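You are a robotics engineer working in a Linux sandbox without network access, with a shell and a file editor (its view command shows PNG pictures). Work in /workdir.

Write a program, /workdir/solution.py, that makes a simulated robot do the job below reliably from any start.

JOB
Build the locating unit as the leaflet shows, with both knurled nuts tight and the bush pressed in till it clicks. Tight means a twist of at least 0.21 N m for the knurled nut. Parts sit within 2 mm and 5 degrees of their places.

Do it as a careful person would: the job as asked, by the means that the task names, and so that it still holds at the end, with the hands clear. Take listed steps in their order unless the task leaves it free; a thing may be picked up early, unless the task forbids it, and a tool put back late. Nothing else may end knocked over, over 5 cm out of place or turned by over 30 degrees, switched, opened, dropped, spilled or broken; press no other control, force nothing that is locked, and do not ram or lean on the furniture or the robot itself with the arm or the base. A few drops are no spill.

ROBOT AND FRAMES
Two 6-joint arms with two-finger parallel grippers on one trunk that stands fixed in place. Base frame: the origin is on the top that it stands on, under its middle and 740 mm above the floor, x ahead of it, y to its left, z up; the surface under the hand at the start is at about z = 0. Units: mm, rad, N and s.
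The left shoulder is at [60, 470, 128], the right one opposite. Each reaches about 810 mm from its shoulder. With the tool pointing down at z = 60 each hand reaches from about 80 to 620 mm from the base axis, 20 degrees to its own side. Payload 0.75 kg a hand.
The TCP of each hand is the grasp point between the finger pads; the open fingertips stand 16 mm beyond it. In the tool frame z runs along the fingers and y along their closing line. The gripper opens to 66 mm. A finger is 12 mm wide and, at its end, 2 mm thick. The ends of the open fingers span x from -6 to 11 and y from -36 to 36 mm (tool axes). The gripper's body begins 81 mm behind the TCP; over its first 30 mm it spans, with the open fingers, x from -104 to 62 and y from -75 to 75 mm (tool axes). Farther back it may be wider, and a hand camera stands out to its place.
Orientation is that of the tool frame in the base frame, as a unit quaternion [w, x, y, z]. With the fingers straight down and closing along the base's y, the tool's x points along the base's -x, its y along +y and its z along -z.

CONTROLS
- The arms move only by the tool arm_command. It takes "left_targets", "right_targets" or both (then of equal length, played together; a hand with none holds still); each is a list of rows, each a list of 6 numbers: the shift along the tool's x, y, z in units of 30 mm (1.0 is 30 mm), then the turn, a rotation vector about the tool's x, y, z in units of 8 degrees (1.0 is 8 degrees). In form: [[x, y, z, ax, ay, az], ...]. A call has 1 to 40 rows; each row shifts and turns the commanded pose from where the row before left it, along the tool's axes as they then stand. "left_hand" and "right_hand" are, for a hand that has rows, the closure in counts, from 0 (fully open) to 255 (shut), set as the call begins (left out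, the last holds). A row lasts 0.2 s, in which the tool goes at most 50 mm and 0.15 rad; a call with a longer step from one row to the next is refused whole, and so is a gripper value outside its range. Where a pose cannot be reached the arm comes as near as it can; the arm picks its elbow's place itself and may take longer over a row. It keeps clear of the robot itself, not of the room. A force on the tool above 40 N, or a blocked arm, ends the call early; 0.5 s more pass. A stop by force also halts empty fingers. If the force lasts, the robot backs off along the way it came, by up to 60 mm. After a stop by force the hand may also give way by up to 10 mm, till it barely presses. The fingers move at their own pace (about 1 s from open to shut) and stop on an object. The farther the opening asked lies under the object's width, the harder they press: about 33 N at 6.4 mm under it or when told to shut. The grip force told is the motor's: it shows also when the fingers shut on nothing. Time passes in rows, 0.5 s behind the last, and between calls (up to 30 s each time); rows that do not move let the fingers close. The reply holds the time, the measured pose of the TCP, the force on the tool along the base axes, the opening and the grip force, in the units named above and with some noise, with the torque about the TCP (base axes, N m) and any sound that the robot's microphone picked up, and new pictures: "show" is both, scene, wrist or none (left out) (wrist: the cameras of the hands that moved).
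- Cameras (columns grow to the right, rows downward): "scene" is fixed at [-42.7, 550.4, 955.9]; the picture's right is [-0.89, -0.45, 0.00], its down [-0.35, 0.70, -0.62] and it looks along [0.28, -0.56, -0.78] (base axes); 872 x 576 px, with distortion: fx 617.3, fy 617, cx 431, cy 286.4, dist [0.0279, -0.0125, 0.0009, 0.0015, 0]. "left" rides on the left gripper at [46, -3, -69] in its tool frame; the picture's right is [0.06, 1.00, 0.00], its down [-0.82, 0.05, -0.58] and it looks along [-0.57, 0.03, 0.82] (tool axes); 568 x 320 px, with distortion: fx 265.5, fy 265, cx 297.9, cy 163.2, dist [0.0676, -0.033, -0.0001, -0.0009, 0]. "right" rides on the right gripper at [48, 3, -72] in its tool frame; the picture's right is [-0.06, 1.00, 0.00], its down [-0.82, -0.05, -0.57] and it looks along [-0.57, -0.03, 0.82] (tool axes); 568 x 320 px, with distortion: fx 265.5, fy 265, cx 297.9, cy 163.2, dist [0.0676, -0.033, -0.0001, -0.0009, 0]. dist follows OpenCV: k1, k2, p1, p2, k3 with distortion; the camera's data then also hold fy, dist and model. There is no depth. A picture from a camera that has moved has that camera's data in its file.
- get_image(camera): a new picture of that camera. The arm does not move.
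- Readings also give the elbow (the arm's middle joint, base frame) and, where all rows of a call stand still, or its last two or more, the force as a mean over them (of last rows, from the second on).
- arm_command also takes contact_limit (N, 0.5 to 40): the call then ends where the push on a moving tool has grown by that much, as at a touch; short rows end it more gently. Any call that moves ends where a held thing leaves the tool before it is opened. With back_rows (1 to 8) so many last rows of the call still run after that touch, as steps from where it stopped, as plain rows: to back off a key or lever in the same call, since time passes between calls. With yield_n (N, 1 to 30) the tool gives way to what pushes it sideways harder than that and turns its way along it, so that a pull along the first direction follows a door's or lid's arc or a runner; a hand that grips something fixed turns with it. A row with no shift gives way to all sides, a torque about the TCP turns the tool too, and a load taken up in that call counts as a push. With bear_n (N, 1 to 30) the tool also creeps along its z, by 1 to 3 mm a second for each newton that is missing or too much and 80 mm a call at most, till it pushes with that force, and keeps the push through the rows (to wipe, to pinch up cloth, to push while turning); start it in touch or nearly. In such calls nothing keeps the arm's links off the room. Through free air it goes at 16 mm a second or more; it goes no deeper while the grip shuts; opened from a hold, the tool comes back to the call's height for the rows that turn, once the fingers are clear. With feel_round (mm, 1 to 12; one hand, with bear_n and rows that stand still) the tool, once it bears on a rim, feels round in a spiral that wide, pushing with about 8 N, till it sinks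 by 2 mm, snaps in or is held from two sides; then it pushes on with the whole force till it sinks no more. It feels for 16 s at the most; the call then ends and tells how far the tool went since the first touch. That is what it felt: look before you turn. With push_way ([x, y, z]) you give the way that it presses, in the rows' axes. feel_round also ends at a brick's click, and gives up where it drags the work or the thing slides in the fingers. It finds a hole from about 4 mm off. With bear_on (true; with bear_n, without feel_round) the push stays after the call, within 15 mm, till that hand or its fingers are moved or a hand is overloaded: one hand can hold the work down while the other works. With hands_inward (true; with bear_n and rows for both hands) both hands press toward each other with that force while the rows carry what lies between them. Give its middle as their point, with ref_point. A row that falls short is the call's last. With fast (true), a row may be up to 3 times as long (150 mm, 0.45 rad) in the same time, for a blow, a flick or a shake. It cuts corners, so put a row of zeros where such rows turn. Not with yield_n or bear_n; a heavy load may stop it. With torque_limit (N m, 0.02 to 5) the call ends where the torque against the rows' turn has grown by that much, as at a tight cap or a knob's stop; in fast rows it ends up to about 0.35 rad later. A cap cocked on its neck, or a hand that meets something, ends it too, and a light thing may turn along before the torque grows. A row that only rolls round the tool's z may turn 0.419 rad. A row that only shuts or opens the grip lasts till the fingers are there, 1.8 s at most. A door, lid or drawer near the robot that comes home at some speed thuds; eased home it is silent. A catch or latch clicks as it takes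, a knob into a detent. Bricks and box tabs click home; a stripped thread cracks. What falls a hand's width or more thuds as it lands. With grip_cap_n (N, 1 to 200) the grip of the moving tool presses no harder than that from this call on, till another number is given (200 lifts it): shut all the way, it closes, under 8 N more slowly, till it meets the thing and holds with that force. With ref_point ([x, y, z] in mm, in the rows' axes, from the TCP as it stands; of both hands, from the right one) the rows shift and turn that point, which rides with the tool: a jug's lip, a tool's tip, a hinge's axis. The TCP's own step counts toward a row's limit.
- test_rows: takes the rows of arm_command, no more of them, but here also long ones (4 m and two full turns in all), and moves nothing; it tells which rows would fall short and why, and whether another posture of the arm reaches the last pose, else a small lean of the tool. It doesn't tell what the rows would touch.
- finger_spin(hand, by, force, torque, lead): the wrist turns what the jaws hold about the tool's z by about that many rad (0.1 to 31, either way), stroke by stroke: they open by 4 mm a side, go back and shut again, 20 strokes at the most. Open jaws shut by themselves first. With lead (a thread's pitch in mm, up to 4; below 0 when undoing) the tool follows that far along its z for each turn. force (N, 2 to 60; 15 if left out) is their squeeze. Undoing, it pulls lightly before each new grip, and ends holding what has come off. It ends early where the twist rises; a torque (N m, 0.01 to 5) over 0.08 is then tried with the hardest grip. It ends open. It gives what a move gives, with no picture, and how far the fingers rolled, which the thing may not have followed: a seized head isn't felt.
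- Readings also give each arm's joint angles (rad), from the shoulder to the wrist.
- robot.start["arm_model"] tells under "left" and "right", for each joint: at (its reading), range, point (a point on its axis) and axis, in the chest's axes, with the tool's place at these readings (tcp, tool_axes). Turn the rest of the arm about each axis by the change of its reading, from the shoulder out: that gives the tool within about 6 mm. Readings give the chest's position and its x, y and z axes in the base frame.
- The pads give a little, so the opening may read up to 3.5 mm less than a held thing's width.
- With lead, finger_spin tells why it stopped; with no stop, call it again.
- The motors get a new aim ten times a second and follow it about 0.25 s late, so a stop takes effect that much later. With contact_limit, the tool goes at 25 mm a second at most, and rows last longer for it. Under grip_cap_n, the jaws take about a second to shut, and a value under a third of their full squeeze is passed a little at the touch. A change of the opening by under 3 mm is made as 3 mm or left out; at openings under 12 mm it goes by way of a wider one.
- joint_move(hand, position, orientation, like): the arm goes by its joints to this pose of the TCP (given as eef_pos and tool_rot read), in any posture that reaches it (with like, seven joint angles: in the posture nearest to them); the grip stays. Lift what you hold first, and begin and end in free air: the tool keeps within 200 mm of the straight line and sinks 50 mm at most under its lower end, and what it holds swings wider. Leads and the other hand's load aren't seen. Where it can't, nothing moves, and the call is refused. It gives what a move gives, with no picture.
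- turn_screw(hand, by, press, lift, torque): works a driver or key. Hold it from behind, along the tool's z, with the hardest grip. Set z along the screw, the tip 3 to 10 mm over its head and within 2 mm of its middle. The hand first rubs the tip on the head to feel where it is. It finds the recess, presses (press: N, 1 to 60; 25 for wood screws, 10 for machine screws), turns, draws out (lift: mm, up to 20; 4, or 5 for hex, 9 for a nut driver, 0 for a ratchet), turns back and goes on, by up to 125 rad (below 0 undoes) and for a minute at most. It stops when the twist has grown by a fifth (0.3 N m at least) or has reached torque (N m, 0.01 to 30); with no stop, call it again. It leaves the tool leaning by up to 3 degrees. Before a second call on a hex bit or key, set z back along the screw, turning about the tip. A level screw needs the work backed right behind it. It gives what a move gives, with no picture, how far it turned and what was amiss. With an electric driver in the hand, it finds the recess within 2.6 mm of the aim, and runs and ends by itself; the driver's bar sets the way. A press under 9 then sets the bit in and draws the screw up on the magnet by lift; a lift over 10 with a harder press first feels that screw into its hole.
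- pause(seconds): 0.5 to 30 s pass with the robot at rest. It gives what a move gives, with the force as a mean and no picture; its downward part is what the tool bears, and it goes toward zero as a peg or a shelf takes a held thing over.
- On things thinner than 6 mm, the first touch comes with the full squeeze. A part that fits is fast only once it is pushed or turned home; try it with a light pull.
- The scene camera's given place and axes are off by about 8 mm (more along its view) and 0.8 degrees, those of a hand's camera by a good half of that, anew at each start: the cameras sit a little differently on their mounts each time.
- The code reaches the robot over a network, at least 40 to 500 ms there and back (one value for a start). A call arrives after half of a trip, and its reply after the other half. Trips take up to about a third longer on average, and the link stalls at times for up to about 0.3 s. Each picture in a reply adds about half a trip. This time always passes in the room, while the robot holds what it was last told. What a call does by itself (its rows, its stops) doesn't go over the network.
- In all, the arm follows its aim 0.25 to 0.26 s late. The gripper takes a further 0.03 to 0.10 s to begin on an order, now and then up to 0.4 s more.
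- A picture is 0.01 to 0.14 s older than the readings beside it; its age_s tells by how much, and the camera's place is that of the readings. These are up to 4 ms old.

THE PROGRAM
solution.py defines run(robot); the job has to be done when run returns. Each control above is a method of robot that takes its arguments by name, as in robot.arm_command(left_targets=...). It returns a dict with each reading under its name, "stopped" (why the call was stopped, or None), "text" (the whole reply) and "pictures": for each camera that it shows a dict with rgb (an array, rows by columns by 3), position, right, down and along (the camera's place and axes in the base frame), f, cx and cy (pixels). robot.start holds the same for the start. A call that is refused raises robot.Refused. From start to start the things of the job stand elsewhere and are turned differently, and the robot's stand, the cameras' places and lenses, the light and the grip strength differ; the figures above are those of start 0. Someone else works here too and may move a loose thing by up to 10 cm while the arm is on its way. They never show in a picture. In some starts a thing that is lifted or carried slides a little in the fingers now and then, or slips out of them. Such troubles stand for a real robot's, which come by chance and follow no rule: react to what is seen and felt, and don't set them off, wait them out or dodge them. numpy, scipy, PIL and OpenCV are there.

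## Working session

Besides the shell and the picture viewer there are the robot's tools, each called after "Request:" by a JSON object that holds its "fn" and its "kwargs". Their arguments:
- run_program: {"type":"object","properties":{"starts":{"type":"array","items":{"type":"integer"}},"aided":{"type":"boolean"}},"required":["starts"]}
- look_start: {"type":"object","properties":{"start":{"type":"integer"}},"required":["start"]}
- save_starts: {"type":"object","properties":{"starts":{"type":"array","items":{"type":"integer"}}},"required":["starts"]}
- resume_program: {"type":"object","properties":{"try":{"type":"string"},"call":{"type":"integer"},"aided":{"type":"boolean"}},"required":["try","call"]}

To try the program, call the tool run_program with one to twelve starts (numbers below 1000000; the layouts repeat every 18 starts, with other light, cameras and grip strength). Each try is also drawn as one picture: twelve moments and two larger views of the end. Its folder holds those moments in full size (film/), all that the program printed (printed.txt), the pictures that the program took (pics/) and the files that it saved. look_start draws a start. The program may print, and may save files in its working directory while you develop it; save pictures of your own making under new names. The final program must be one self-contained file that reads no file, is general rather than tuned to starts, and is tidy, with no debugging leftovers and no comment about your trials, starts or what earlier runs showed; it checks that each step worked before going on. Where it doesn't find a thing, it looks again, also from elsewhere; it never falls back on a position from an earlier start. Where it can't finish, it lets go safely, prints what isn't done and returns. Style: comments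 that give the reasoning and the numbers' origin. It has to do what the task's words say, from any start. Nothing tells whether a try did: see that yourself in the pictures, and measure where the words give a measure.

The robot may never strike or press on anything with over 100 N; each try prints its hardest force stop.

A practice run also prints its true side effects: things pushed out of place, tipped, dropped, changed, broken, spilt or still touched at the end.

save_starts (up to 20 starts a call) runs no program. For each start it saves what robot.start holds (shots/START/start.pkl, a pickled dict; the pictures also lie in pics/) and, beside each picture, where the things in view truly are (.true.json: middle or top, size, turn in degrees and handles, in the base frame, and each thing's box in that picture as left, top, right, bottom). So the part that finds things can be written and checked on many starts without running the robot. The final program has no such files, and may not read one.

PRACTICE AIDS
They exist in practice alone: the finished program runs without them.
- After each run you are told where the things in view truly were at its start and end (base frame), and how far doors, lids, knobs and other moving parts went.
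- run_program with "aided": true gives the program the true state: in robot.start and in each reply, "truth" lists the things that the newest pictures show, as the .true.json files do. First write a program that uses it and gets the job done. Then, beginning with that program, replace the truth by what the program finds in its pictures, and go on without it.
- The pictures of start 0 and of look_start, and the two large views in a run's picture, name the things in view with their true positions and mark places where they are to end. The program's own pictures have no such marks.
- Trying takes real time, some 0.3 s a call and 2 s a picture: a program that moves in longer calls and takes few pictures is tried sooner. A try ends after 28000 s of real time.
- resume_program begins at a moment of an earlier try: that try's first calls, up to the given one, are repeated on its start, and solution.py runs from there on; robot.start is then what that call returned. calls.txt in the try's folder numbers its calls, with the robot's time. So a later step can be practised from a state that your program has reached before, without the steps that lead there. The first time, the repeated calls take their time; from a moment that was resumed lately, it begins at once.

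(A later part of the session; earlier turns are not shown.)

```bash
cd /workdir; cat src/g_job.py
```

```text
# ---------------------------------------------------------------------------------------------- finding things

WANTED = {kind: 2 if kind in ('nut', 'washer', 'dowel') else 1 for kind in LANDMARKS + PARTS}
# The cells that a hand can reach, leaning by up to 65 degrees; behind the arms' feet the top ends.
REACH = np.min([np.linalg.norm((CELLS - SHOULDER[hand])[..., :2], axis=2) for hand in HANDS], axis=0)
WORK_AREA = (REACH > 120) & (REACH < 700) & (CELLS[..., 0] > np.where(abs(CELLS[..., 1]) < 400, -60, 100))
# The job takes some 20 minutes. After twice that, trying on is unlikely to help.
TIME_LIMIT = 2400


class Bench:
    """Both arms and what is known of the top in front of them."""

    def __init__(self, robot):
        self.world = World()
        self.arms = [Arm(robot, self.world, hand) for hand in HANDS]
        self.last_seen = {}

    @property
    def base(self):
        return self.world.all('base')[0]

    def use(self, arm):
        """One arm works at a time, with the other out of its way."""
        if max(each.reply['time_s'] for each in self.arms) > TIME_LIMIT:
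            raise Stuck('it has taken too long')
        for other in self.arms:
            if other is not arm:
                other.park()
        return arm

    def missing(self, kinds):
        return [kind for kind in kinds if len(self.world.all(kind)) < WANTED[kind]]

    def lose(self, part):
        self.last_seen[part.kind] = part.pose[:3, 3]
        self.world.drop(part)

    def view_from(self, arm, tools):
        """A view from the first of these poses that the arm can get to; or None."""
        for tool in itertools.islice(tools, 3):
            try:
                return self.use(arm).travel(tool, opening=66, look=True)
            except Trouble:
                for each in self.arms:
                    each.regain_track()
        return None

    def views_of(self, place, distance, tilt, turns, leeway=40):
        """Views of a place, taken as they are asked for: one for each turn of the nearer hand, then of the other."""
        for arm in sorted(self.arms, key=lambda arm: np.linalg.norm(SHOULDER[arm.hand] - place) + 0.2 * np.linalg.norm(arm.aim[:3, 3] - place)):
            for turn in turns:
                view = self.view_from(arm, arm.viewpoints(place, distance, tilt, turn, leeway))
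                if view:
                    self.orient(view)
                    yield view

    def orient(self, view):
        """Corrects the arm's errors on the things that stand fast. Tells whether it saw one."""
        found = [self.world.track(view, landmark) for landmark in self.world.all('base') + self.world.all('board')]
        self.world.note_bare_top(view)
        return any(found)

    def discover(self, view, kinds, astray=False):
        for kind in kinds:
            while self.missing([kind]) and (find := self.world.search(view, kind, astray)):
                self.world.enter(kind, *find)
                t, m = self.world.all(kind)[-1], find[0]  # dbg
                print(f'    found {kind} {t.pose[:3, 3].round()} up {t.shape.own[2, 2]:.1f} aslant {find[2] is ASLANT} q {m.quality:.2f} r {m.rims:.2f} c {m.colour:.2f} seen {m.seen:.2f} d {m.pose[2, 3]:.0f}')  # dbg

    def overlook(self):
        """Finds the big things from a height that clears the leaflet, wherever it stands."""
        for (swing, radius), arm in itertools.product(((50, 380), (30, 380), (65, 340), (45, 460), (10, 320), (40, 240)), self.arms[::-1]):
            if not self.missing(LANDMARKS):
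                break
            turn = rot_z(swing * DEG * (1 if arm.hand == 'right' else -1))
            tool = pose(SHOULDER[arm.hand] + turn @ (radius, 0, 210), turn @ rot_y(-12 * DEG) @ DOWN)
            view = self.view_from(arm, [tool])
            if view:
                view = arm.find_fingers(view)
                self.orient(view)
                self.discover(view, LANDMARKS)

    def calibrate(self, arm):
        """Finds the arm's errors from views of the base, or else of the board, and its camera's mount from its fingers."""
        seen = 0
        for landmark in self.world.all('base') + self.world.all('board'):
            for distance, tilt, turn in ((300, 15, 0), (250, 30, -65), (230, 5, -130), (230, 20, 0), (250, 30, 65), (230, 5, 130), (260, 15, -20)):
                view = self.view_from(arm, arm.viewpoints(landmark.pose[:3, 3] + (0, 0, BASE_TOP), distance, tilt, turn, 20))
                if view:
                    seen += self.orient(arm.find_fingers(view))
            if seen >= 4:
                return

    def survey(self, kinds, near, turn, astray):
        """Looks where these kinds can be, first near a place, until none is missing or all has been seen."""
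        cells = CELLS.reshape(-1, 3)
        fitting = np.any([list(map(bool, self.world.postures(kind, cells[:, :2], astray))) for kind in kinds], axis=0)
        unseen, weight = WORK_AREA & fitting.reshape(WORK_AREA.shape), np.exp(-np.linalg.norm(CELLS - near, axis=2) / 250)
        views = 0
        while self.missing(kinds) and unseen.any() and views < 25:
            farthest = min(450, *map(sight, self.missing(kinds)))
            place = cells[(cv2.GaussianBlur(unseen * weight, (0, 0), 3) * unseen).argmax()]
            unseen &= np.linalg.norm(CELLS - place, axis=2) > 65
            for view in itertools.islice(self.views_of(place + (0, 0, 20), 0.68 * farthest, 20, [turn], 160), 1):
                self.world.review(view)
                self.discover(view, kinds, astray)
                unseen &= ~self.world.shown(view, farthest)
                views += 1

    def confirm(self, kinds):
        """Looks from other sides at the parts that were seen only once."""
        for part in self.world.loose(kinds):
            views = self.views_of(apply(part.pose, part.shape.skin.mean(0)), 210, 30, (70, -70))
            while part.credit == 1 and (view := next(views, None)):
                self.world.review(view)

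    def find(self, kinds, near, astray=False):
        """Searches in rounds, each from another side; the later ones also take parts that aren't where they are kept."""
        for turn, anywhere in ((0, astray), (80, astray), (-80, True), (140, True)):
            self.survey(kinds, near, turn, anywhere)
            self.confirm([kind for kind in kinds if kind in PARTS])

    def prepare(self):
        """Calibrates both arms and finds everything, so that no hand comes low near something unknown."""
        for arm in self.arms:
            arm.regain_track()
            arm.follow(arm.upright_path(arm.aim, 330))
        self.overlook()
        self.find(['base', 'board'], np.array([300, 0, 0]))
        if self.missing(['base', 'board']):
            raise Stuck('the base plate and the parts board were not both found')
        for arm in self.arms:
            self.calibrate(arm)
        self.find(ON_BOARD, self.world.all('board')[0].pose[:3, 3])
        self.find([kind for kind in PARTS if kind not in ON_BOARD], self.base.pose[:3, 3])


# ---------------------------------------------------------------------------------------------- the job

# How well a part's pose in the hand is known before a picture of it.
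IN_HAND = np.array([0.8, 0.4, 0.8, 0.6 * DEG, 0.8 * DEG, 0.6 * DEG])
# A nut starts on the thread 9 mm over its seat and goes down by 1.5 mm a turn. By the count of its turns it meets the
# washer with 0.2 to 0.4 mm to go; LAST_TURN leaves a margin on that.
THREAD, PITCH, LAST_TURN = 9.0, 1.5, 1.1
# Twists as read, which is with some 0.06 N m of friction. Over SEATED the nut bears on its washer. It is turned to the
# higher of TIGHT; the lower, still well over the 0.21 N m asked, will do where the fingers slip first.
SEATED, TIGHT = 0.16, (0.33, 0.38)
# The fingers open this wide round a nut, so as not to turn it back, though the hand wanders by some mm as it rolls.
ROUND_NUT = 50


class Step:
    """A part's seat in the base's frame, and the heights of its underside where it first and last can catch."""

    def __init__(self, kind, y, seat, entry, snag=None):
        self.kind, self.entry, self.part, self.done = kind, entry, None, False
        self.seat = pose((0, y, seat), rot_z(np.pi / 2))
        # A held part's height is known to some 3 mm; halfway down from its last snag it is surely past it.
        self.inside = seat + np.clip(((snag or entry) - seat) / 2, 3.5, 8)
        self.rise = 0.0    # of a nut: how far it has yet to go


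def leaflet_steps(side):
    """The leaflet's order; the green shim is spare. Of each pair, the one on the given side comes first."""
    plates = (('riser', 24), ('blue shim', 54), ('red shim', 59), ('retainer', 62))
    return ([Step('dowel', y * DOWEL_Y, 4, BASE_TOP) for y in (side, -side)]
            + [Step(kind, 0, seat, STUD_TOP, 69) for kind, seat in plates]
            + [Step('washer', y * STUD_Y, 76, STUD_TOP) for y in (side, -side)]
            + [Step('nut', y * STUD_Y, 80, STUD_TOP) for y in (side, -side)]
            + [Step('bush', 0, 63, 76), Step('ring', 0, 80, 80), Step('pin', 0, 65, 92, 80)])


class Job(Bench):
    def __init__(self, robot):
        super().__init__(robot)
        self.steps = leaflet_steps(1)

    def prepare(self):
        """Pairs are begun on the side away from the parts board, so that no part is carried over its twin."""
        super().prepare()
        self.steps = leaflet_steps(1 if apply(inverse(self.base.pose), self.world.all('board')[0].pose[:3, 3])[1] < 0 else -1)

    def fitted(self, kind):
        return next(step.part for step in self.steps if step.kind == kind)

    def seat(self, step):
        """Where a part belongs. The last three line up with the retainer, which has some play on the dowels."""
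        shift = self.fitted('retainer').local[:2, 3] if step.kind in ('bush', 'ring', 'pin') else (0, 0)
        return self.base.pose @ pose((*shift, 0)) @ step.seat

    def orient_on_unit(self, view):
        for thing in [self.base] + [step.part for step in self.steps if step.done][-4:]:
            self.world.track(view, thing)

    # ---- taking and setting down

    def close_look(self, arm, part, hold, distance, opening):
        """A pose over a hold. A camera that leans low would look past the part from there, so it backs off instead."""
        tool = part.pose @ hold
        up = min(distance, 15 / max(-tool[2, 0], 0.01))
        behind = raised(tool, up) @ pose((0, 0, up - distance))
        fits = ease(arm.hand, arm.reading_for(behind)) > 0 and arm.room(behind, opening, self.world.solids(without=[part])) > 5
        return arm.within_reach(behind if fits else raised(tool, distance))

    def take(self, part, plan):
        """Picks a part up, with two close looks at it on the way, as someone may have moved it."""
        arm, grip = self.use(plan.arm), plan.grip
        frame = part.shape.own @ pose(rotation=rot_z(plan.take_turn))
        hold = frame @ grip.tool(plan.lean)
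        arm.tried.append(part.pose @ hold)
        for distance in (90, 40):
            target = self.close_look(arm, part, hold, distance, grip.opening)
            view = arm.travel(target, opening=grip.opening, look=True) if distance == 90 else arm.approach(target, look=True)
            self.world.fade(part, 1, spread(1, 0, 0, 1))
            if not self.world.track(view, part) and self.world.in_sight(view, part):
                self.lose(part)
                raise Trouble('it is not where it was')
        arm.learn()
        arm.approach(raised(part.pose @ hold, 25), beyond=17)
        arm.learn()
        arm.glide(part.pose @ hold)
        arm.follow([], opening=0)
        arm.follow([])
        arm.grip = grip
        if not arm.holding:
            self.lose(part)
            arm.follow([], opening=min(max(arm.width + 8, grip.opening), 66))
            raise Trouble('the fingers have not closed on it')
        # The fingers have centred the part and squared it to themselves; along them it is where it was.
        meant = inverse(grip.tool(plan.lean))
        slip = between(meant, inverse(arm.tool.pose) @ part.pose @ frame) * (1, 0, 1, 0, 1, 0)
        self.world.put(part, moved(meant, slip), np.zeros(6), arm.tool)
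        self.world.fade(part, 1, IN_HAND, grip.pinch)
        arm.held, arm.bias, part.shape = part, np.zeros(6), SHAPES[part.kind]
        arm.glide(raised(arm.aim, 25))
        self.check_hold(arm, arm.glide(arm.within_reach(raised(arm.aim, 20)), 8, look=True))

    def check_hold(self, arm, view):
        if not arm.holding:
            raise Trouble('it has slipped out')
        self.world.track_held(arm.mask(view, outline_only=True), arm.held, arm.grip.pinch)

    @staticmethod
    def tool_for(arm, place):
        """The tool's pose that brings the held part to a place."""
        return place @ inverse(arm.held.local)

    def set_down(self, arm, place):
        """Puts the held part on the top. One that is laid on its side may roll, so it has to be found again."""
        part = arm.held
        self.check_hold(arm, arm.travel(arm.within_reach(raised(self.tool_for(arm, place), 30)), look=True))
        arm.approach(raised(self.tool_for(arm, place), 8))
        arm.learn()
        arm.glide(raised(self.tool_for(arm, place), -1.5), 2)
        arm.follow([], opening=arm.grip.width + 12)
        arm.held = None
        self.world.put(part, pose((*part.pose[:2, 3], 0), rot_z(heading(part.pose[:3, 0]))), spread(2, 0.3, 0.2, 3))
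        if place[2, 2] < 0.9:
            self.lose(part)
        arm.glide(arm.within_reach(raised(arm.aim, 40)), 6)

    def put_aside(self, arm):
        """Sets the held part down on a free spot, upright if the hand can do that."""
        part, solids = arm.held, self.world.solids(without=[arm.held])
        ways = [shape.own @ pose(rotation=rot_z(turn)) for shape in [part.shape] + TOPPLED.get(part.kind, []) for turn in (0, np.pi)]
        turns = heading(part.pose[:3, 0]) + np.array([0, 30, -30, 60, -60, 90]) * DEG
        for way, spot, turn in itertools.product(ways, free_spots(self.world, part, arm.aim[:3, 3])[:150], turns):
            place = pose(spot, rot_z(turn)) @ way
            tool = self.tool_for(arm, place)
            if (min(ease(arm.hand, arm.reading_for(raised(tool, up))) for up in (0, 45)) > 0.1
                    and arm.room(raised(tool, 5), arm.width + PLAY, solids) > 1):
                return self.set_down(arm, place)
        raise Trouble(f'there is no room to set the {part.kind} down')

    @staticmethod
    def withdraw(arm, opening, **options):
        """Opens the hand and lifts it into free air."""
        if opening:
            arm.follow([], opening=opening)
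        view = arm.glide(arm.within_reach(raised(arm.aim, 35)), 5, **options)
        arm.regain_track()
        return view

    # ---- putting a part in

    def watch(self, arm, view):
        """Measures the held part and the unit in one view."""
        self.check_hold(arm, view)
        self.orient_on_unit(view)

    def mouth(self, step):
< truncated lines 293-339 >
        for height in [*np.arange(step.entry - 5, last + 3, -10), last]:
            arm.glide(seat(height, aside))
            print(f'    lowered to {height:.1f}, lag {part.pose[2, 3] - height:.2f}, off {between(seat(height, aside) @ part.local, part.pose)[:2].round(2)}', arm.reply[arm.hand + '_contact_force'])  # dbg
            # A slender part would only swing in the fingers if it were dragged about.
            for size in () if step.kind in SLENDER else (1.5, 2.5):
                if caught():
                    self.wiggle(arm, size)
                    print(f'    wiggled, lag {part.pose[2, 3] - height:.2f}')  # dbg
            # Failing that, it is lifted and tried at places around.
            for place in [aside + radius * np.array([np.cos(a), np.sin(a)]) for a in np.array([0, 3, 1, 4, 2, 5]) * np.pi / 3]:
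                if caught():
                    aside, clear = place, part.pose[2, 3] + 4
                    arm.follow(arm.line(arm.aim, raised(arm.aim, clear - height), 4) + arm.line(seat(clear + 1, aside), seat(height, aside), 3))
                    print(f'    pecked at {aside.round(1)}, lag {part.pose[2, 3] - height:.2f}')  # dbg
            if caught(5):
                return
            if mouth.any():
                aside, mouth = aside - mouth, np.zeros(2)
                arm.glide(seat(height - 2, aside))

    @staticmethod
    def wiggle(arm, radius):
        """Circles the tool while it bears lightly, so that the part's chamfer finds the hole."""
        centre = arm.aim
        poses = [pose(radius * np.array([np.cos(a), np.sin(a), 0])) @ centre for a in np.arange(9) * np.pi / 4]
        arm.follow([arm.reading_for(each) for each in poses + [centre]])

    def leave_on_unit(self, arm, step):
        step.part, arm.held = arm.held, None
        step.rise = THREAD if step.kind == 'nut' else 0.0
        self.world.put(step.part, raised(step.seat, step.rise), spread(0.5, 1, 1, 0.5), self.base)

    def rise_of(self, step, view):
        """How high a part sits over its seat: 0 once a view shows it down, and None if it isn't there at all."""
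        part, depth, hanging = step.part, step.entry - step.seat[2, 3], []
        for view in itertools.chain([view] if view else [], self.views_of(self.seat(step)[:3, 3] + (0, 0, depth / 2), 175, 35, (60, -60))):
            self.orient_on_unit(view)
            found = []
            for rise in np.arange(0, depth + 6, 6):
                self.world.put(part, raised(step.seat, rise), spread(0.6, 3, 2, 0.7), self.base)
                match = self.world.match(view, part)
                if match.convincing:
                    found.append((match.merit + 0.1 * (rise == 0), view.camera.pose @ match.pose))
            if found:
                where = max(found, key=lambda entry: entry[0])[1]
                miss = between(self.seat(step), where)
                print('    seated at', miss[:3].round(2), (miss[3:] / DEG).round(1))  # dbg
                # One view tells the height to some 2 mm, while a part that has caught hangs 6 mm high or more.
                if miss[2] < 4 and np.linalg.norm(miss[3:5]) < 4 * DEG:
                    self.world.put(part, step.seat, spread(1 if step.kind == 'ring' else 0.4, 1.5 if step.kind == 'bush' else 0.2, 1 if step.kind == 'dowel' else 0.3, 0.5), self.base)
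                    self.world.track(view, part)
                    return 0.0
                hanging.append(inverse(self.base.pose) @ where)
            else:  # dbg
                print('    not seen on its seat')  # dbg
            if len(hanging) == 2:
                self.world.put(part, hanging[1], spread(1, 2, 2, 1), self.base)
                return max(hanging[1][2, 3] - step.seat[2, 3], 4)
        self.world.put(part, step.seat, spread(0.5, 1, 1, 0.5), self.base)
        return None

    def check_seat(self, step, view=None, allowed=0.0):
        """Makes sure that a part has gone down. One that hangs too high counts as loose again."""
        part, rise = step.part, self.rise_of(step, view)
        if rise is not None and rise <= allowed:
            return rise
        step.part = None
        if rise is None:
            self.lose(part)
            raise Trouble('it is not on its seat')
        self.world.put(part, part.pose, spread(1, 2, 2, 1))
        raise Trouble('it has not gone down')

    # ---- work on a part that is in

    def best_tool(self, step, hold, roll):
        """An arm and its pose for work on a seated part, given the tool's pose on it."""
        solids, options = self.world.solids(without=[step.part]), []
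        leans = [0] if step.kind == 'nut' else np.arange(0, 31, 3) * DEG
        for arm, lean, turn in itertools.product(self.arms, leans, np.arange(0, 360, 10) * DEG):
            out = heading(self.seat(step)[:2, 3] - SHOULDER[arm.hand][:2])
            tool = pose(self.seat(step)[:3, 3], rot_z(out) @ rot_y(-lean) @ rot_z(turn)) @ hold
            readings = np.array([arm.reading_for(raised(tool, up)) for up in (0, 26)])
            margin = ease(arm.hand, readings).min()
            if margin > 0:
                away = np.linalg.norm(arm.aim[:3, 3] - tool[:3, 3]) > 150
                cost = lean / (3 * DEG) + abs(readings[0, 5] - roll) + 2 * away + 4 * max(0, 0.25 - margin)
                options.append((cost + 15 * max(0, BENT + 0.1 - readings[0, 2]), arm, tool))
        for _, arm, tool in sorted(options, key=lambda option: option[0]):
            if arm.room(raised(tool, 3), ROUND_NUT if step.kind == 'nut' else 19, solids) > 2:
                return self.use(arm), tool
        raise Trouble('no hand reaches it on the unit')

    @staticmethod
    def come_over(arm, tool, opening):
        """Brings the open hand down on a pose, from wherever it is."""
        if np.linalg.norm(arm.aim[:2, 3] - tool[:2, 3]) > 6 or abs(arm.reading_for(tool) - arm.goal).max() > 0.4:
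            arm.travel(arm.within_reach(raised(tool, 35)), opening=opening)
        arm.approach(raised(tool, 5), opening=opening)
        arm.learn()

    @staticmethod
    def spin(arm, step):
        """One stroke on a nut, with the full grip, as it works its way out of a light one. Tells whether it is tight."""
        start, free = arm.joints.reading[5], (step.rise - LAST_TURN) * 2 * np.pi / PITCH
        if free > 0.3:
            with suppress(Trouble):
                arm.roll(min(start + free, STROKE), wait=2, opening=0, torque_limit=0.15)
        else:
            arm.follow([], opening=0)
        # On the washer the twist grows by 1 N m a radian, and from about 0.4 N m on the fingers roll off the nut.
        # A stop on torque comes too late for that, so the twist is read after each small turn.
        twists, bearing = [0, arm.twist], 0
        while arm.goal[5] < STROKE + (0.1 if bearing else -0.01) and bearing < 7 and np.mean(twists[-2:]) < TIGHT[1]:
            if arm.width < GRIPS['nut'][0] - 3.5:
                break
            arm.roll(arm.goal[5] + (0.05 if bearing or twists[-1] > SEATED else 0.14), wait=0)
            twists.append(arm.twist)
            bearing += bearing > 0 or np.mean(twists[-2:]) > SEATED + 0.06
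            print(f'    twist {arm.twist:.2f} q6 {arm.joints.reading[5]:.3f} w {arm.width}')  # dbg
        turned = (arm.joints.reading[5] - start) / (2 * np.pi)
        step.rise = 0 if max(twists) > SEATED + 0.06 else max(step.rise - turned * PITCH, 0)
        print(f'    spun: twist {arm.twist:.2f} q6 {arm.joints.reading[5]:.2f} w {arm.width} rise {step.rise:.2f}')  # dbg
        if arm.width < GRIPS['nut'][0] - 6:
            raise Trouble('the fingers have lost it')
        return np.convolve(twists, (0.5, 0.5)).max() > TIGHT[0]

    def regrip(self, arm, step):
        """Opens on a nut, rolls back and looks at it. Tells whether the hand is still well placed for a stroke."""
        arm.relax(self.seat(step) @ self.nut_hold(step))
        view = arm.roll(-STROKE, wait=3, opening=ROUND_NUT, look=True)
        arm.learn()
        self.orient_on_unit(view)
        self.world.put(step.part, raised(step.seat, step.rise), spread(0.4, 2.5, 0.7, 0.5), self.base)
        # A nut that is plainly higher than its turns suggest has been late to take on the thread.
        found = self.world.match(view, step.part).convincing  # dbg
        if self.world.track(view, step.part) and between(step.seat, step.part.local)[2] > step.rise + 3:
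            step.rise = between(step.seat, step.part.local)[2] - 2
        miss = between(arm.tool.pose, self.seat(step) @ self.nut_hold(step))
        print(f'    stroke: found {found} nut at {between(step.seat, step.part.local).round(2)} tool miss {miss[:3].round(1)}')  # dbg
        return np.linalg.norm(miss[:2]) < 5 and abs(miss[2]) < 4.5

    @staticmethod
    def nut_hold(step):
        """The fingertips end 4 mm over the nut's foot, so that the pads cover its knurl."""
        return pose((0, 0, step.rise + 20), DOWN)

    def tighten(self, step, arm):
        """Screws a nut down, stroke by stroke; an arm that has just put it on makes the first."""
        for _ in range(14):
            if not arm:
                arm, tool = self.best_tool(step, self.nut_hold(step), -STROKE)
                self.come_over(arm, tool, ROUND_NUT)
                arm.glide(tool)
                arm.relax(tool)
            if self.spin(arm, step):
                # The twist has shown that it is there, whether or not a view does.
                if self.rise_of(step, self.withdraw(arm, ROUND_NUT, look=True)):
                    raise Trouble('it has got tight over its seat')
                return
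            if not arm.on_track:
                self.withdraw(arm, ROUND_NUT)
                arm = None
            elif not self.regrip(arm, step):
                arm = None
        raise Trouble('it does not get tight')

    @property
    def clicked(self):
        return any(sound in arm.heard for arm in self.arms for sound in ('snap', 'click'))

    def press(self, step):
        """Presses on the bush's flange with the tips of the fingers until it snaps in, which takes some 26 N."""
        # Each 3 mm past the touch add some 4 N. Should friction in the reading bring the robot's force stop too
        # early, longer strides carry a little past it.
        for stride in (3, 9, 18):
            if self.clicked:
                return
            arm, tool = self.best_tool(step, pose((0, 0, 17), DOWN) @ pose((-3, 0, -15.5)), 0)
            self.come_over(arm, raised(tool, 6), 19.5)
            with suppress(Trouble):
                for depth in range(0, 40, stride):
                    arm.glide(raised(tool, -depth), stride / 2 if depth else 2)
                    print('    press', depth, (arm.tool.pose[:3, 3] - tool[:3, 3]).round(2), arm.reply[arm.hand + '_contact_force'], arm.heard)  # dbg
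                    if self.clicked:
                        break
                arm.glide(raised(tool, 10), 5)
            self.withdraw(arm, None)
        if not self.clicked:
            raise Trouble('it has not clicked')

    # ---- the steps

    def fetch(self, step):
        """Brings a part to its seat and gives the arm that holds it there; or None if it was set down on the way."""
        if self.missing([step.kind]):
            self.find([step.kind], self.last_seen.get(step.kind, self.base.pose[:3, 3]), astray=True)
        if self.missing([step.kind]):
            raise Stuck(f'a {step.kind} was not found')
        place, depth = self.seat(step), step.entry - step.seat[2, 3]
        # Where a dropped part leaves the fingers no room, they may graze what is beside it; the arm is soft.
        for least_room in (3, 0, -3):
            plans = {part: plan_for(self.world, self.arms, part, place, depth, least_room) for part in self.world.loose([step.kind])}
            part, plan = min(plans.items(), key=lambda entry: entry[1].cost)
            if plan.arm:
                break
        else:
            self.lose(part)
            raise Trouble('no hand can take it as it seems to lie')
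        print(f'  {step.kind}: {plan.arm.hand} arm, lean {plan.lean / DEG:.0f}, cost {plan.cost:.1f}, shift {plan.grip.pinch[0, 3]}', '' if plan.place is place else 'by way of the top')  # dbg
        self.take(part, plan)
        if plan.place is not place:
            return self.set_down(plan.arm, plan.place @ pose(rotation=rot_z(plan.put_turn)))
        self.insert(plan.arm, step, plan.put_turn)
        self.leave_on_unit(plan.arm, step)
        return plan.arm

    def finish(self, step, arm):
        """Checks a part that has been put in, and tightens or presses it. The arm, if any, still holds it."""
        if step.kind == 'nut':
            if not arm:
                step.rise = max(self.check_seat(step, allowed=THREAD + 3) - 2, 0)
            self.tighten(step, arm)
        else:
            self.check_seat(step, arm and self.withdraw(arm, arm.grip.width + 12, look=True))
        if step.kind == 'bush':
            self.press(step)
        step.done = True

    def recover(self, step=None):
        """After trouble, brings each hand into free air with nothing in it."""
        for arm in self.arms:
            if arm.held and not arm.holding:
                # What slips out over its seat may well have dropped into it.
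                if step and np.linalg.norm((arm.held.pose - self.seat(step))[:2, 3]) < 8:
                    self.leave_on_unit(arm, step)
                else:
                    self.lose(arm.held)
                    arm.held = None
            if arm.aim[2, 3] < 160 or not arm.on_track:
                self.withdraw(arm, None if arm.held else min(arm.width + 10, 66))
            if arm.held:
                self.put_aside(arm)

    def do(self, step):
        troubled = False
        for arm in self.arms:
            arm.tried = []
        for _ in range(12):
            try:
                if troubled:
                    self.recover(step)
                troubled = False
                arm = None if step.part else self.fetch(step)
                if step.part:
                    return self.finish(step, arm)
            except Trouble as trouble:
                print(f'{step.kind}: {trouble}')
                troubled = True
        raise Stuck(f'the {step.kind} could not be fitted')

    def leave(self):
        """Sets down what is held and takes both hands out of the way."""
        for _ in range(3):
            try:
                self.recover()
                for arm in self.arms:
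                    arm.park()
                return
            except Trouble as trouble:
                print(f'Clearing the hands: {trouble}')


def run(robot):
    job = Job(robot)
    try:
        job.prepare()
        for step in job.steps:
            job.do(step)
        print('The locating unit is built.')
    except (Trouble, Stuck) as reason:
        print(f'Stopped, as {reason}. Not done:', ', '.join(step.kind for step in job.steps if not step.done))
    job.leave()
```

```bash
cd /workdir; sed -n 258,312p src/g_job.py
```

```text
        self.world.put(part, pose((*part.pose[:2, 3], 0), rot_z(heading(part.pose[:3, 0]))), spread(2, 0.3, 0.2, 3))
        if place[2, 2] < 0.9:
            self.lose(part)
        arm.glide(arm.within_reach(raised(arm.aim, 40)), 6)

    def put_aside(self, arm):
        """Sets the held part down on a free spot, upright if the hand can do that."""
        part, solids = arm.held, self.world.solids(without=[arm.held])
        ways = [shape.own @ pose(rotation=rot_z(turn)) for shape in [part.shape] + TOPPLED.get(part.kind, []) for turn in (0, np.pi)]
        turns = heading(part.pose[:3, 0]) + np.array([0, 30, -30, 60, -60, 90]) * DEG
        for way, spot, turn in itertools.product(ways, free_spots(self.world, part, arm.aim[:3, 3])[:150], turns):
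            place = pose(spot, rot_z(turn)) @ way
            tool = self.tool_for(arm, place)
            if (min(ease(arm.hand, arm.reading_for(raised(tool, up))) for up in (0, 45)) > 0.1
                    and arm.room(raised(tool, 5), arm.width + PLAY, solids) > 1):
                return self.set_down(arm, place)
        raise Trouble(f'there is no room to set the {part.kind} down')

    @staticmethod
    def withdraw(arm, opening, **options):
        """Opens the hand and lifts it into free air."""
        if opening:
            arm.follow([], opening=opening)
        view = arm.glide(arm.within_reach(raised(arm.aim, 35)), 5, **options)
        arm.regain_track()
        return view

    # ---- putting a part in

    def watch(self, arm, view):
        """Measures the held part and the unit in one view."""
        self.check_hold(arm, view)
        self.orient_on_unit(view)

    def mouth(self, step):
        """How far beside its seat a part has to enter. The pin first passes the ring, which lies loose on the bush."""
        return (self.fitted('ring').pose - self.seat(step))[:2, 3] if step.kind == 'pin' else np.zeros(2)

    def insert(self, arm, step, turn):
        """Lines the held part up over its seat and lowers it in; each new try feels farther around."""
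        part, level = arm.held, step.seat[2, 3]

        def seat(height, aside=(0, 0)):
            return self.tool_for(arm, pose((*aside, height - level)) @ self.seat(step) @ pose(rotation=rot_z(turn)))

        self.watch(arm, arm.travel(arm.within_reach(seat(step.entry + 35)), look=True))
        arm.learn()
        arm.tried.append(seat(level))
        for radius in (1.5, 2.5, 2.5, 4):
            # Each move ends about a millimetre off by chance; the chamfers take up to 1.5 mm.
            for allowed in (0.7, 0.9, 1.1, 1.3, 1.5):
                self.watch(arm, arm.approach(seat(step.entry + 5, self.mouth(step)), look=True))
                arm.learn()
                miss = between(seat(step.entry + 5, self.mouth(step)) @ part.local, part.pose)
                print(f'    over the seat, off by {miss[:3].round(2)} mm {(miss[3:] / DEG).round(2)} deg', self.mouth(step).round(1))  # dbg
```

```bash
cd /workdir; cat src/d_world.py
```

```text
# ---------------------------------------------------------------------------------------------- the estimate

class Thing:
    """Something with an uncertain pose relative to its parent (None for the robot's base frame)."""

    def __init__(self, kind=None):
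        self.kind, self.shape = kind, SHAPES.get(kind, Shape())
        self.parent, self.local, self.slots = None, np.eye(4), None
        self.credit = 1    # how often it was seen, less how often it was plainly not there

    @property
    def pose(self):
        return self.local if self.parent is None else self.parent.pose @ self.local

    def twists(self):
        """How an error in each of its six values moves it, as twists in the base frame."""
        return adjoint(self.pose)

    def correct(self, step):
        self.local = moved(self.local, step)


class Joints(Thing):
    """An arm's end. Its six values are the joints' offsets from their readings, which stay nearly constant."""

    def __init__(self, hand):
        super().__init__()
        self.hand, self.reading, self.offsets = hand, np.zeros(6), np.zeros(6)

    @property
    def pose(self):
        return forward(self.hand, self.reading + self.offsets)

    def twists(self):
        axes, points, _ = links(self.hand, self.reading + self.offsets)
        return np.c_[np.cross(points, axes), axes].T

    def correct(self, step):
        self.offsets = self.offsets + step


def spread(across, up, tilt, turn):
    """Standard deviations of a pose: sideways and along its z in mm, tilt and turn in degrees."""
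    return np.array([across, across, up, tilt * DEG, tilt * DEG, turn * DEG])


class World:
    """One Kalman filter over the arms, the cameras and all things that have been found."""

    # What no number of edges makes up for: a model's small errors and the lens's.
    FIT_FLOOR = np.diag(spread(0.12, 0.2, 0.12, 0.08) ** 2)

    def __init__(self):
        self.things, self.covariance = [], np.zeros((0, 0))
        self.wood, self.bare = {}, np.zeros(GRID.shape[:2], bool)

    def put(self, thing, local, deviations, parent=None):
        """Enters a thing, or forgets what was known of it."""
        if thing.slots is None:
            thing.slots = slice(len(self.covariance), len(self.covariance) + 6)
            self.covariance = np.pad(self.covariance, (0, 6))
        if thing not in self.things:
            self.things.append(thing)
        thing.local, thing.parent = local, parent
        self.fade(thing, 0, deviations)
        return thing

    def fade(self, thing, keep, deviations, about=np.eye(4)):
        """Keeps a share of a thing's error and adds new uncertainty, with turns about a point of the thing."""
        self.covariance[thing.slots] *= keep
        self.covariance[:, thing.slots] *= keep
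        self.covariance[thing.slots, thing.slots] += adjoint(about) * np.square(deviations) @ adjoint(about).T

    def drop(self, thing):
        if thing in self.things:
            self.things.remove(thing)

    def all(self, kind):
        return [thing for thing in self.things if thing.kind == kind]

    def loose(self, kinds):
        return [thing for thing in self.things if thing.kind in kinds and thing.parent is None]

    def solids(self, frame=np.eye(4), without=()):
        into = inverse(frame)
        placed = [(into @ thing.pose, thing.shape.solids) for thing in self.things if thing not in without]
        return Solids([(where @ middle, half, is_round) for where, solids in placed + [(into, STAND)]
                       for middle, half, is_round in solids])

    def relative(self, camera, thing):
        """A thing's pose in a camera, how it depends on the filter's values, and its covariance."""
        jacobian = np.zeros((6, len(self.covariance)))
        for link, sign in ((thing, 1), (camera, -1)):
            while link is not None:
                jacobian[:, link.slots] += sign * link.twists()
                link = link.parent
        jacobian = adjoint(inverse(thing.pose)) @ jacobian
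        return inverse(camera.pose) @ thing.pose, jacobian, jacobian @ self.covariance @ jacobian.T + self.FIT_FLOOR

    def absorb(self, thing, match):
        """The filter's update, repeated because the first corrections of the joints are large."""
        soften = np.linalg.inv(np.eye(6) + match.information @ self.FIT_FLOOR)
        information, pull = soften @ match.information, soften @ match.pull
        total = np.zeros(len(self.covariance))
        for _ in range(3):
            expected, jacobian, _ = self.relative(match.view.camera, thing)
            shared = self.covariance @ jacobian.T
            gain = shared @ np.linalg.inv(np.eye(6) + information @ jacobian @ shared)
            step = gain @ (pull - information @ (between(match.pose, expected) - jacobian @ total)) - total
            total += step
            for each in self.things:
                each.correct(step[each.slots])
        self.covariance = self.covariance - gain @ information @ shared.T
        self.covariance = (self.covariance + self.covariance.T) / 2

    def view(self, picture, camera):
        """Prepares a picture. Colours are judged against the wood in each camera's first, wide picture."""
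        view = View(picture, camera)
        if camera not in self.wood:
            tints = view.tints[view.valid > 0]
            wooden = (tints[:, 0] > 0.1) & (tints[:, 0] < 0.5) & (tints[:, 1] < -0.18) & (tints[:, 1] > -0.7) & (tints[:, 2] > 4.2)
            self.wood[camera] = np.median(tints[wooden if wooden.any() else ~wooden], axis=0)
        view.wood = self.wood[camera]
        return view

    def match(self, view, thing, shape=None):
        """Fits a thing near where it is expected, as widely as that is uncertain. Nothing is changed yet."""
        shape = shape or thing.shape
        expected, _, covariance = self.relative(view.camera, thing)
        others = self.solids(view.camera.pose, without=[thing])
        pixel = max(expected[2, 3], 50) / view.focal[0]
        deviations = np.sqrt(np.diag(covariance))
        radius = min(3 * deviations[:2].max(), 120)
        swing = 2.5 * deviations[5] if shape.period else 0
        starts = [expected]
        if radius + swing * shape.radius > 6 * pixel and expected[2, 3] > 50:
            # Turn and height are stepped so that the outline shifts by some five pixels from one to the next.
            span = shape.radius / pixel / 5
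            turns = np.linspace(-swing, swing, 2 * min(round(swing * span), 5) + 1) if swing * span > 0.5 else [0]
            rise = 2.5 * deviations[2]
            count = min(round(rise / np.linalg.norm(expected[:3, 3]) * span), 6)
            tried = [expected @ pose((0, 0, up), rot_z(turn)) for turn in turns
                     for up in (np.linspace(-rise, rise, 2 * count + 1) if count else [0])]
            starts += [start for _, start in best_shifts(view, shape, tried, expected[:3, :2].T, radius)[:6]]
        blur = radius + 3 * (deviations[2] + deviations[3:5].max() * shape.radius)
        matches = [Match(view, shape, start, expected, covariance, others, np.clip(blur / pixel, 3, 8)) for start in starts]
        return max(matches, key=lambda match: match.merit)

    def track(self, view, thing, shape=None, quality=0.5):
        """Updates a thing from a view if it is there."""
        match = self.match(view, thing, shape)
        found = match.convincing and match.quality > quality
        if found:
            self.absorb(thing, match)
        return found

    @staticmethod
    def in_sight(view, thing):
        return view.shows(apply(inverse(view.camera.pose) @ thing.pose, thing.shape.fixed_edges[:, :3])).mean() > 0.4

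    def track_held(self, view, part, pinch):
        """Updates a part that is pinched at a point along its y. It may have slid on the pads or swung between them."""
        steady = self.match(view, part)
        expected, _, covariance = self.relative(view.camera, part)
        covariance = covariance + adjoint(pinch) * SLIDE ** 2 @ adjoint(pinch).T
        swung = [expected @ pinch @ pose(rotation=rot_y(swing * DEG)) @ inverse(pinch) for swing in range(-20, 21, 4)]
        starts = swung[3:8] + [start for _, start in best_shifts(view, part.shape, swung, expected[:3, [0, 2]].T, 8)[:4]]
        others = self.solids(view.camera.pose, without=[part])
        slid = max((Match(view, part.shape, start, expected, covariance, others, 8) for start in starts), key=lambda match: match.merit)
        # One camera tells little about depth and tilt, so a slide counts only if it shifts the outline clearly.
        rims = part.shape.fixed_edges[:, :3]
        shift = np.linalg.norm(view.project(apply(slid.pose, rims)) - view.project(apply(steady.pose, rims)), axis=1).mean()
        if min(steady.seen, slid.seen) > 0.15 and slid.quality > 0.5 and slid.rims > max(steady.rims + 0.3, 0.7) and shift > 3:
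            print(f'    SLID {between(expected @ pinch, slid.pose @ pinch).round(2)} rims {steady.rims:.2f} -> {slid.rims:.2f}')  # dbg
            self.fade(part, 1, SLIDE, pinch)
            self.absorb(part, slid)
        elif steady.seen > 0.15 and steady.quality > 0.5:
            self.absorb(part, steady)
        else:  # dbg
            print(f'    held part unseen q {steady.quality:.2f} {slid.quality:.2f} c {steady.colour:.2f} seen {steady.seen:.2f}')  # dbg

    def review(self, view):
        """Checks the loose parts in a view, and drops what was a false find or has been taken away."""
        for part in self.loose(PARTS):
            if np.linalg.norm(part.pose[:3, 3] - view.camera.pose[:3, 3]) < sight(part.kind):
                match = self.match(view, part)
                if match.seen > 0.3 and match.convincing and match.quality > 0.58:
                    self.absorb(part, match)
                    part.credit = min(part.credit + 1, 3)
                elif match.seen > 0.5:
                    part.credit -= 1
                    print(f'    missed {part.kind} {part.pose[:3, 3].round()} q {match.quality:.2f} seen {match.seen:.2f} credit {part.credit}')  # dbg
                    if not part.credit:
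                        self.drop(part)

    def note_bare_top(self, view):
        """Marks where the wood shows: there is clutter on the top that has no model."""
        points = apply(inverse(view.camera.pose), GRID)
        self.bare |= view.shows(points) & (points[..., 2] < 500) & (sample(view.like('wood'), view.project(points)) > 0.5)

    def shown(self, view, farthest):
        """The cells of the top on which a part would show whole, and near enough."""
        points = apply(inverse(view.camera.pose), CELLS + (0, 0, BASE_TOP + 1))
        in_sight = cv2.erode((view.shows(points) & (np.linalg.norm(points, axis=2) < farthest)).astype(np.uint8), np.ones((5, 5)))
        return (in_sight > 0) & ~self.solids(view.camera.pose).hide(points.reshape(-1, 3), np.zeros(3)).reshape(in_sight.shape)

    def postures(self, kind, places, astray):
        """For each place, how a thing can rest there, as (shape, height): as it is kept, or in any way if it is astray."""
        floors = [(0.0, None)] * len(places)
        for thing in self.things:
            if thing.shape.deck and kind in PARTS:
                under = thing.shape.body.distance(apply(inverse(thing.pose), np.c_[places, 0 * places[:, 0] + thing.pose[2, 3] + 1.5])) < 0
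                top = round(thing.pose[2, 3] + thing.shape.deck)
                floors = [(top, thing.kind) if covers and top > floor[0] else floor for covers, floor in zip(under, floors)]
        every = [([KEPT[kind, below]] if (kind, below) in KEPT else [])
                 + [(shape if below else ON_WOOD.get(shape, shape), height) for shape in [SHAPES[kind]] + TOPPLED.get(kind, [])]
                 for height, below in floors]
        home = 'board' if kind in ON_BOARD else None
        return every if astray else [postures[:below == home] for postures, (_, below) in zip(every, floors)]

    def search(self, view, kind, astray):
        """Looks for one more thing of a kind. Gives the best find, as enter takes it, or None."""
        into, others = inverse(view.camera.pose), self.solids(view.camera.pose)
        rounds = Solids([(into @ thing.pose @ solid[0], *solid[1:]) for thing in self.things for solid in thing.shape.solids if solid[2]])
        places = LEAFLET_SEEDS if kind == 'leaflet' else self._seeds(view, kind)
        proposals = {}
        for place, postures in zip(places, self.postures(kind, places, astray)):
            for rank, (shape, height) in enumerate(postures):
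                # Turning in steps that shift its far end by 8 mm keeps an outline within the blur of the coarse search.
                turns = np.arange(0, shape.period, 8 / shape.radius) if shape.period else [0]
                if kind == 'leaflet':
                    turns = np.arange(-0.5, 0.5, 0.05)
                starts = [into @ pose((*place, height), rot_z(turn)) for turn in turns]
                for score, start in best_shifts(view, shape, starts, into[:3, :2].T, 0.4 * shape.radius + 15 if is_large(kind) else 22)[:2]:
                    proposals.setdefault(shape, []).append((score, start, height, rank))
        finds = []
        for shape, entries in proposals.items():
            entries = (entry for entry in sorted(entries, key=lambda entry: -entry[0]) if self._stands_free(shape, entry[1], others, rounds))
            for _, start, height, rank in itertools.islice(entries, 12):
                # A plate that was dropped may lie aslant on something.
                for doubt, deviations in enumerate([RESTING, ASLANT] if astray and shape.deck else [RESTING]):
                    covariance = self._covariance_at(view.camera, view.camera.pose @ start) + np.diag(deviations ** 2)
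                    match = Match(view, shape, start, start, covariance, others, 6 + 2 * doubt)
                    if (self._is_find(kind, match) and self._stands_free(shape, match.pose, others, rounds)
                            and (shape, height) in self.postures(kind, (view.camera.pose @ match.pose)[None, :2, 3], astray)[0]):
                        finds.append((match.merit - 0.04 * min(rank, 2) - 0.12 * doubt, match, height, deviations))
        return max(finds, key=lambda find: find[0])[1:] if finds else None

    @staticmethod
    def _is_find(kind, match):
        """The leaflet is too big for one picture, but a corner with two clean edges tells enough."""
        seen, quality = {'leaflet': (0.18, 0.85), 'board': (0.4, 0.8), 'base': (0.4, 0.72)}.get(kind, (0.4, 0.65))
        rims = 0.62 if kind == 'dowel' else 0.5    # any two lines side by side pass for its flanks
        return match.convincing and match.colour > 0.4 and match.seen > seen and match.quality > quality and match.rims > rims

    @staticmethod
    def _stands_free(shape, where, others, rounds):
        """It may not lie within something known, nor line up with a known round thing, whose edges could pass for its own."""
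        edges = apply(where, shape.edges(inverse(where)[:3, 3])[::3, :3])
        return (len(edges) > 0 and others.distance(apply(where, shape.skin)).min() > -2
                and rounds.hide(3 * edges, np.zeros(3), margin=1.5).mean() < 0.4)

    def _seeds(self, view, kind):
        """Small things are sought all over the top; for the large ones only the best patches of their colour are tried."""
        shape, spacing = SHAPES[kind], 5 if is_large(kind) else 30
        places, middle = GRID[::spacing // 5, ::spacing // 5], shape.skin.mean(0)
        points = apply(inverse(view.camera.pose), places + (0, 0, middle[2] + 8))
        in_sight = view.shows(points) & (np.linalg.norm(points, axis=2) < sight(kind))
        if not is_large(kind):
            return places[cv2.dilate(in_sight.astype(np.uint8), np.ones((3, 3))) * (points[..., 2] > 40) > 0][:, :2]
        like, size = sample(view.like(shape.colour), view.project(points)) * in_sight, shape.radius / 3 / spacing
        patch = cv2.GaussianBlur(like, (0, 0), size) - 0.7 * cv2.GaussianBlur(like, (0, 0), 2.5 * size)
        peaks = (patch == cv2.dilate(patch, np.ones((int(2 * size) | 1,) * 2))) & (patch > 0.08)
        return places[peaks][np.argsort(-patch[peaks])[:8], :2] - (middle[0], 0)

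    def _covariance_at(self, camera, where):
        """How uncertain a known pose is as a camera sees it."""
        probe = Thing()
        probe.local, probe.slots = where, slice(0, 6)
        _, jacobian, _ = self.relative(camera, probe)
        jacobian[:, probe.slots] -= np.eye(6)
        return jacobian @ self.covariance @ jacobian.T

    def enter(self, kind, match, height, deviations):
        """Enters a thing that was found, and the rails under a shim."""
        thing, where = Thing(kind), match.view.camera.pose @ match.pose
        level = pose((*where[:2, 3], height), rot_z(heading(where[:3, 0])))
        thing.shape = match.shape
        self.put(thing, level if deviations is RESTING else where, deviations * (3, 3, 1, 1, 1, 2))
        self.absorb(thing, match)
        if 'shim' in kind and height == RAIL_TOP and deviations is RESTING:
            self.put(Thing('rails'), raised(thing.pose, -RAIL_TOP), np.zeros(6))
        return thing


def is_large(kind):
    return SHAPES[kind].radius > 50


def sight(kind):
    """Up to what distance a thing shows well enough: the smallest then span some ten pixels."""
    return 900 if kind in LANDMARKS else 330 if kind in ON_BOARD else 450


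LANDMARKS = ('base', 'leaflet', 'board')
ON_BOARD = ('nut', 'bush', 'washer', 'dowel')
PARTS = ('riser', 'green shim', 'blue shim', 'red shim', 'retainer', 'ring', *ON_BOARD, 'pin')
# The top in steps of 5 mm, and in cells of 20 mm.
GRID = np.stack(np.meshgrid(np.arange(-90, 760, 5.0), np.arange(-640, 641, 5.0), 0.0, indexing='ij'), -1)[:, :, 0]
CELLS = GRID[::4, ::4]
LEAFLET_SEEDS = np.array([(x, y) for x in range(400, 800, 120) for y in range(-420, 421, 120)], float)
# How far a part may get out of place in the fingers; the pads allow no more than a slide and a swing.
SLIDE = np.array([3, 0.5, 3, 0.7 * DEG, 7 * DEG, 0.7 * DEG])
# A thing that rests somewhere is level and at a known height; its place and turn are free.
RESTING, ASLANT = spread(10, 0.3, 0.2, 10), spread(10, 8, 7, 10)
```

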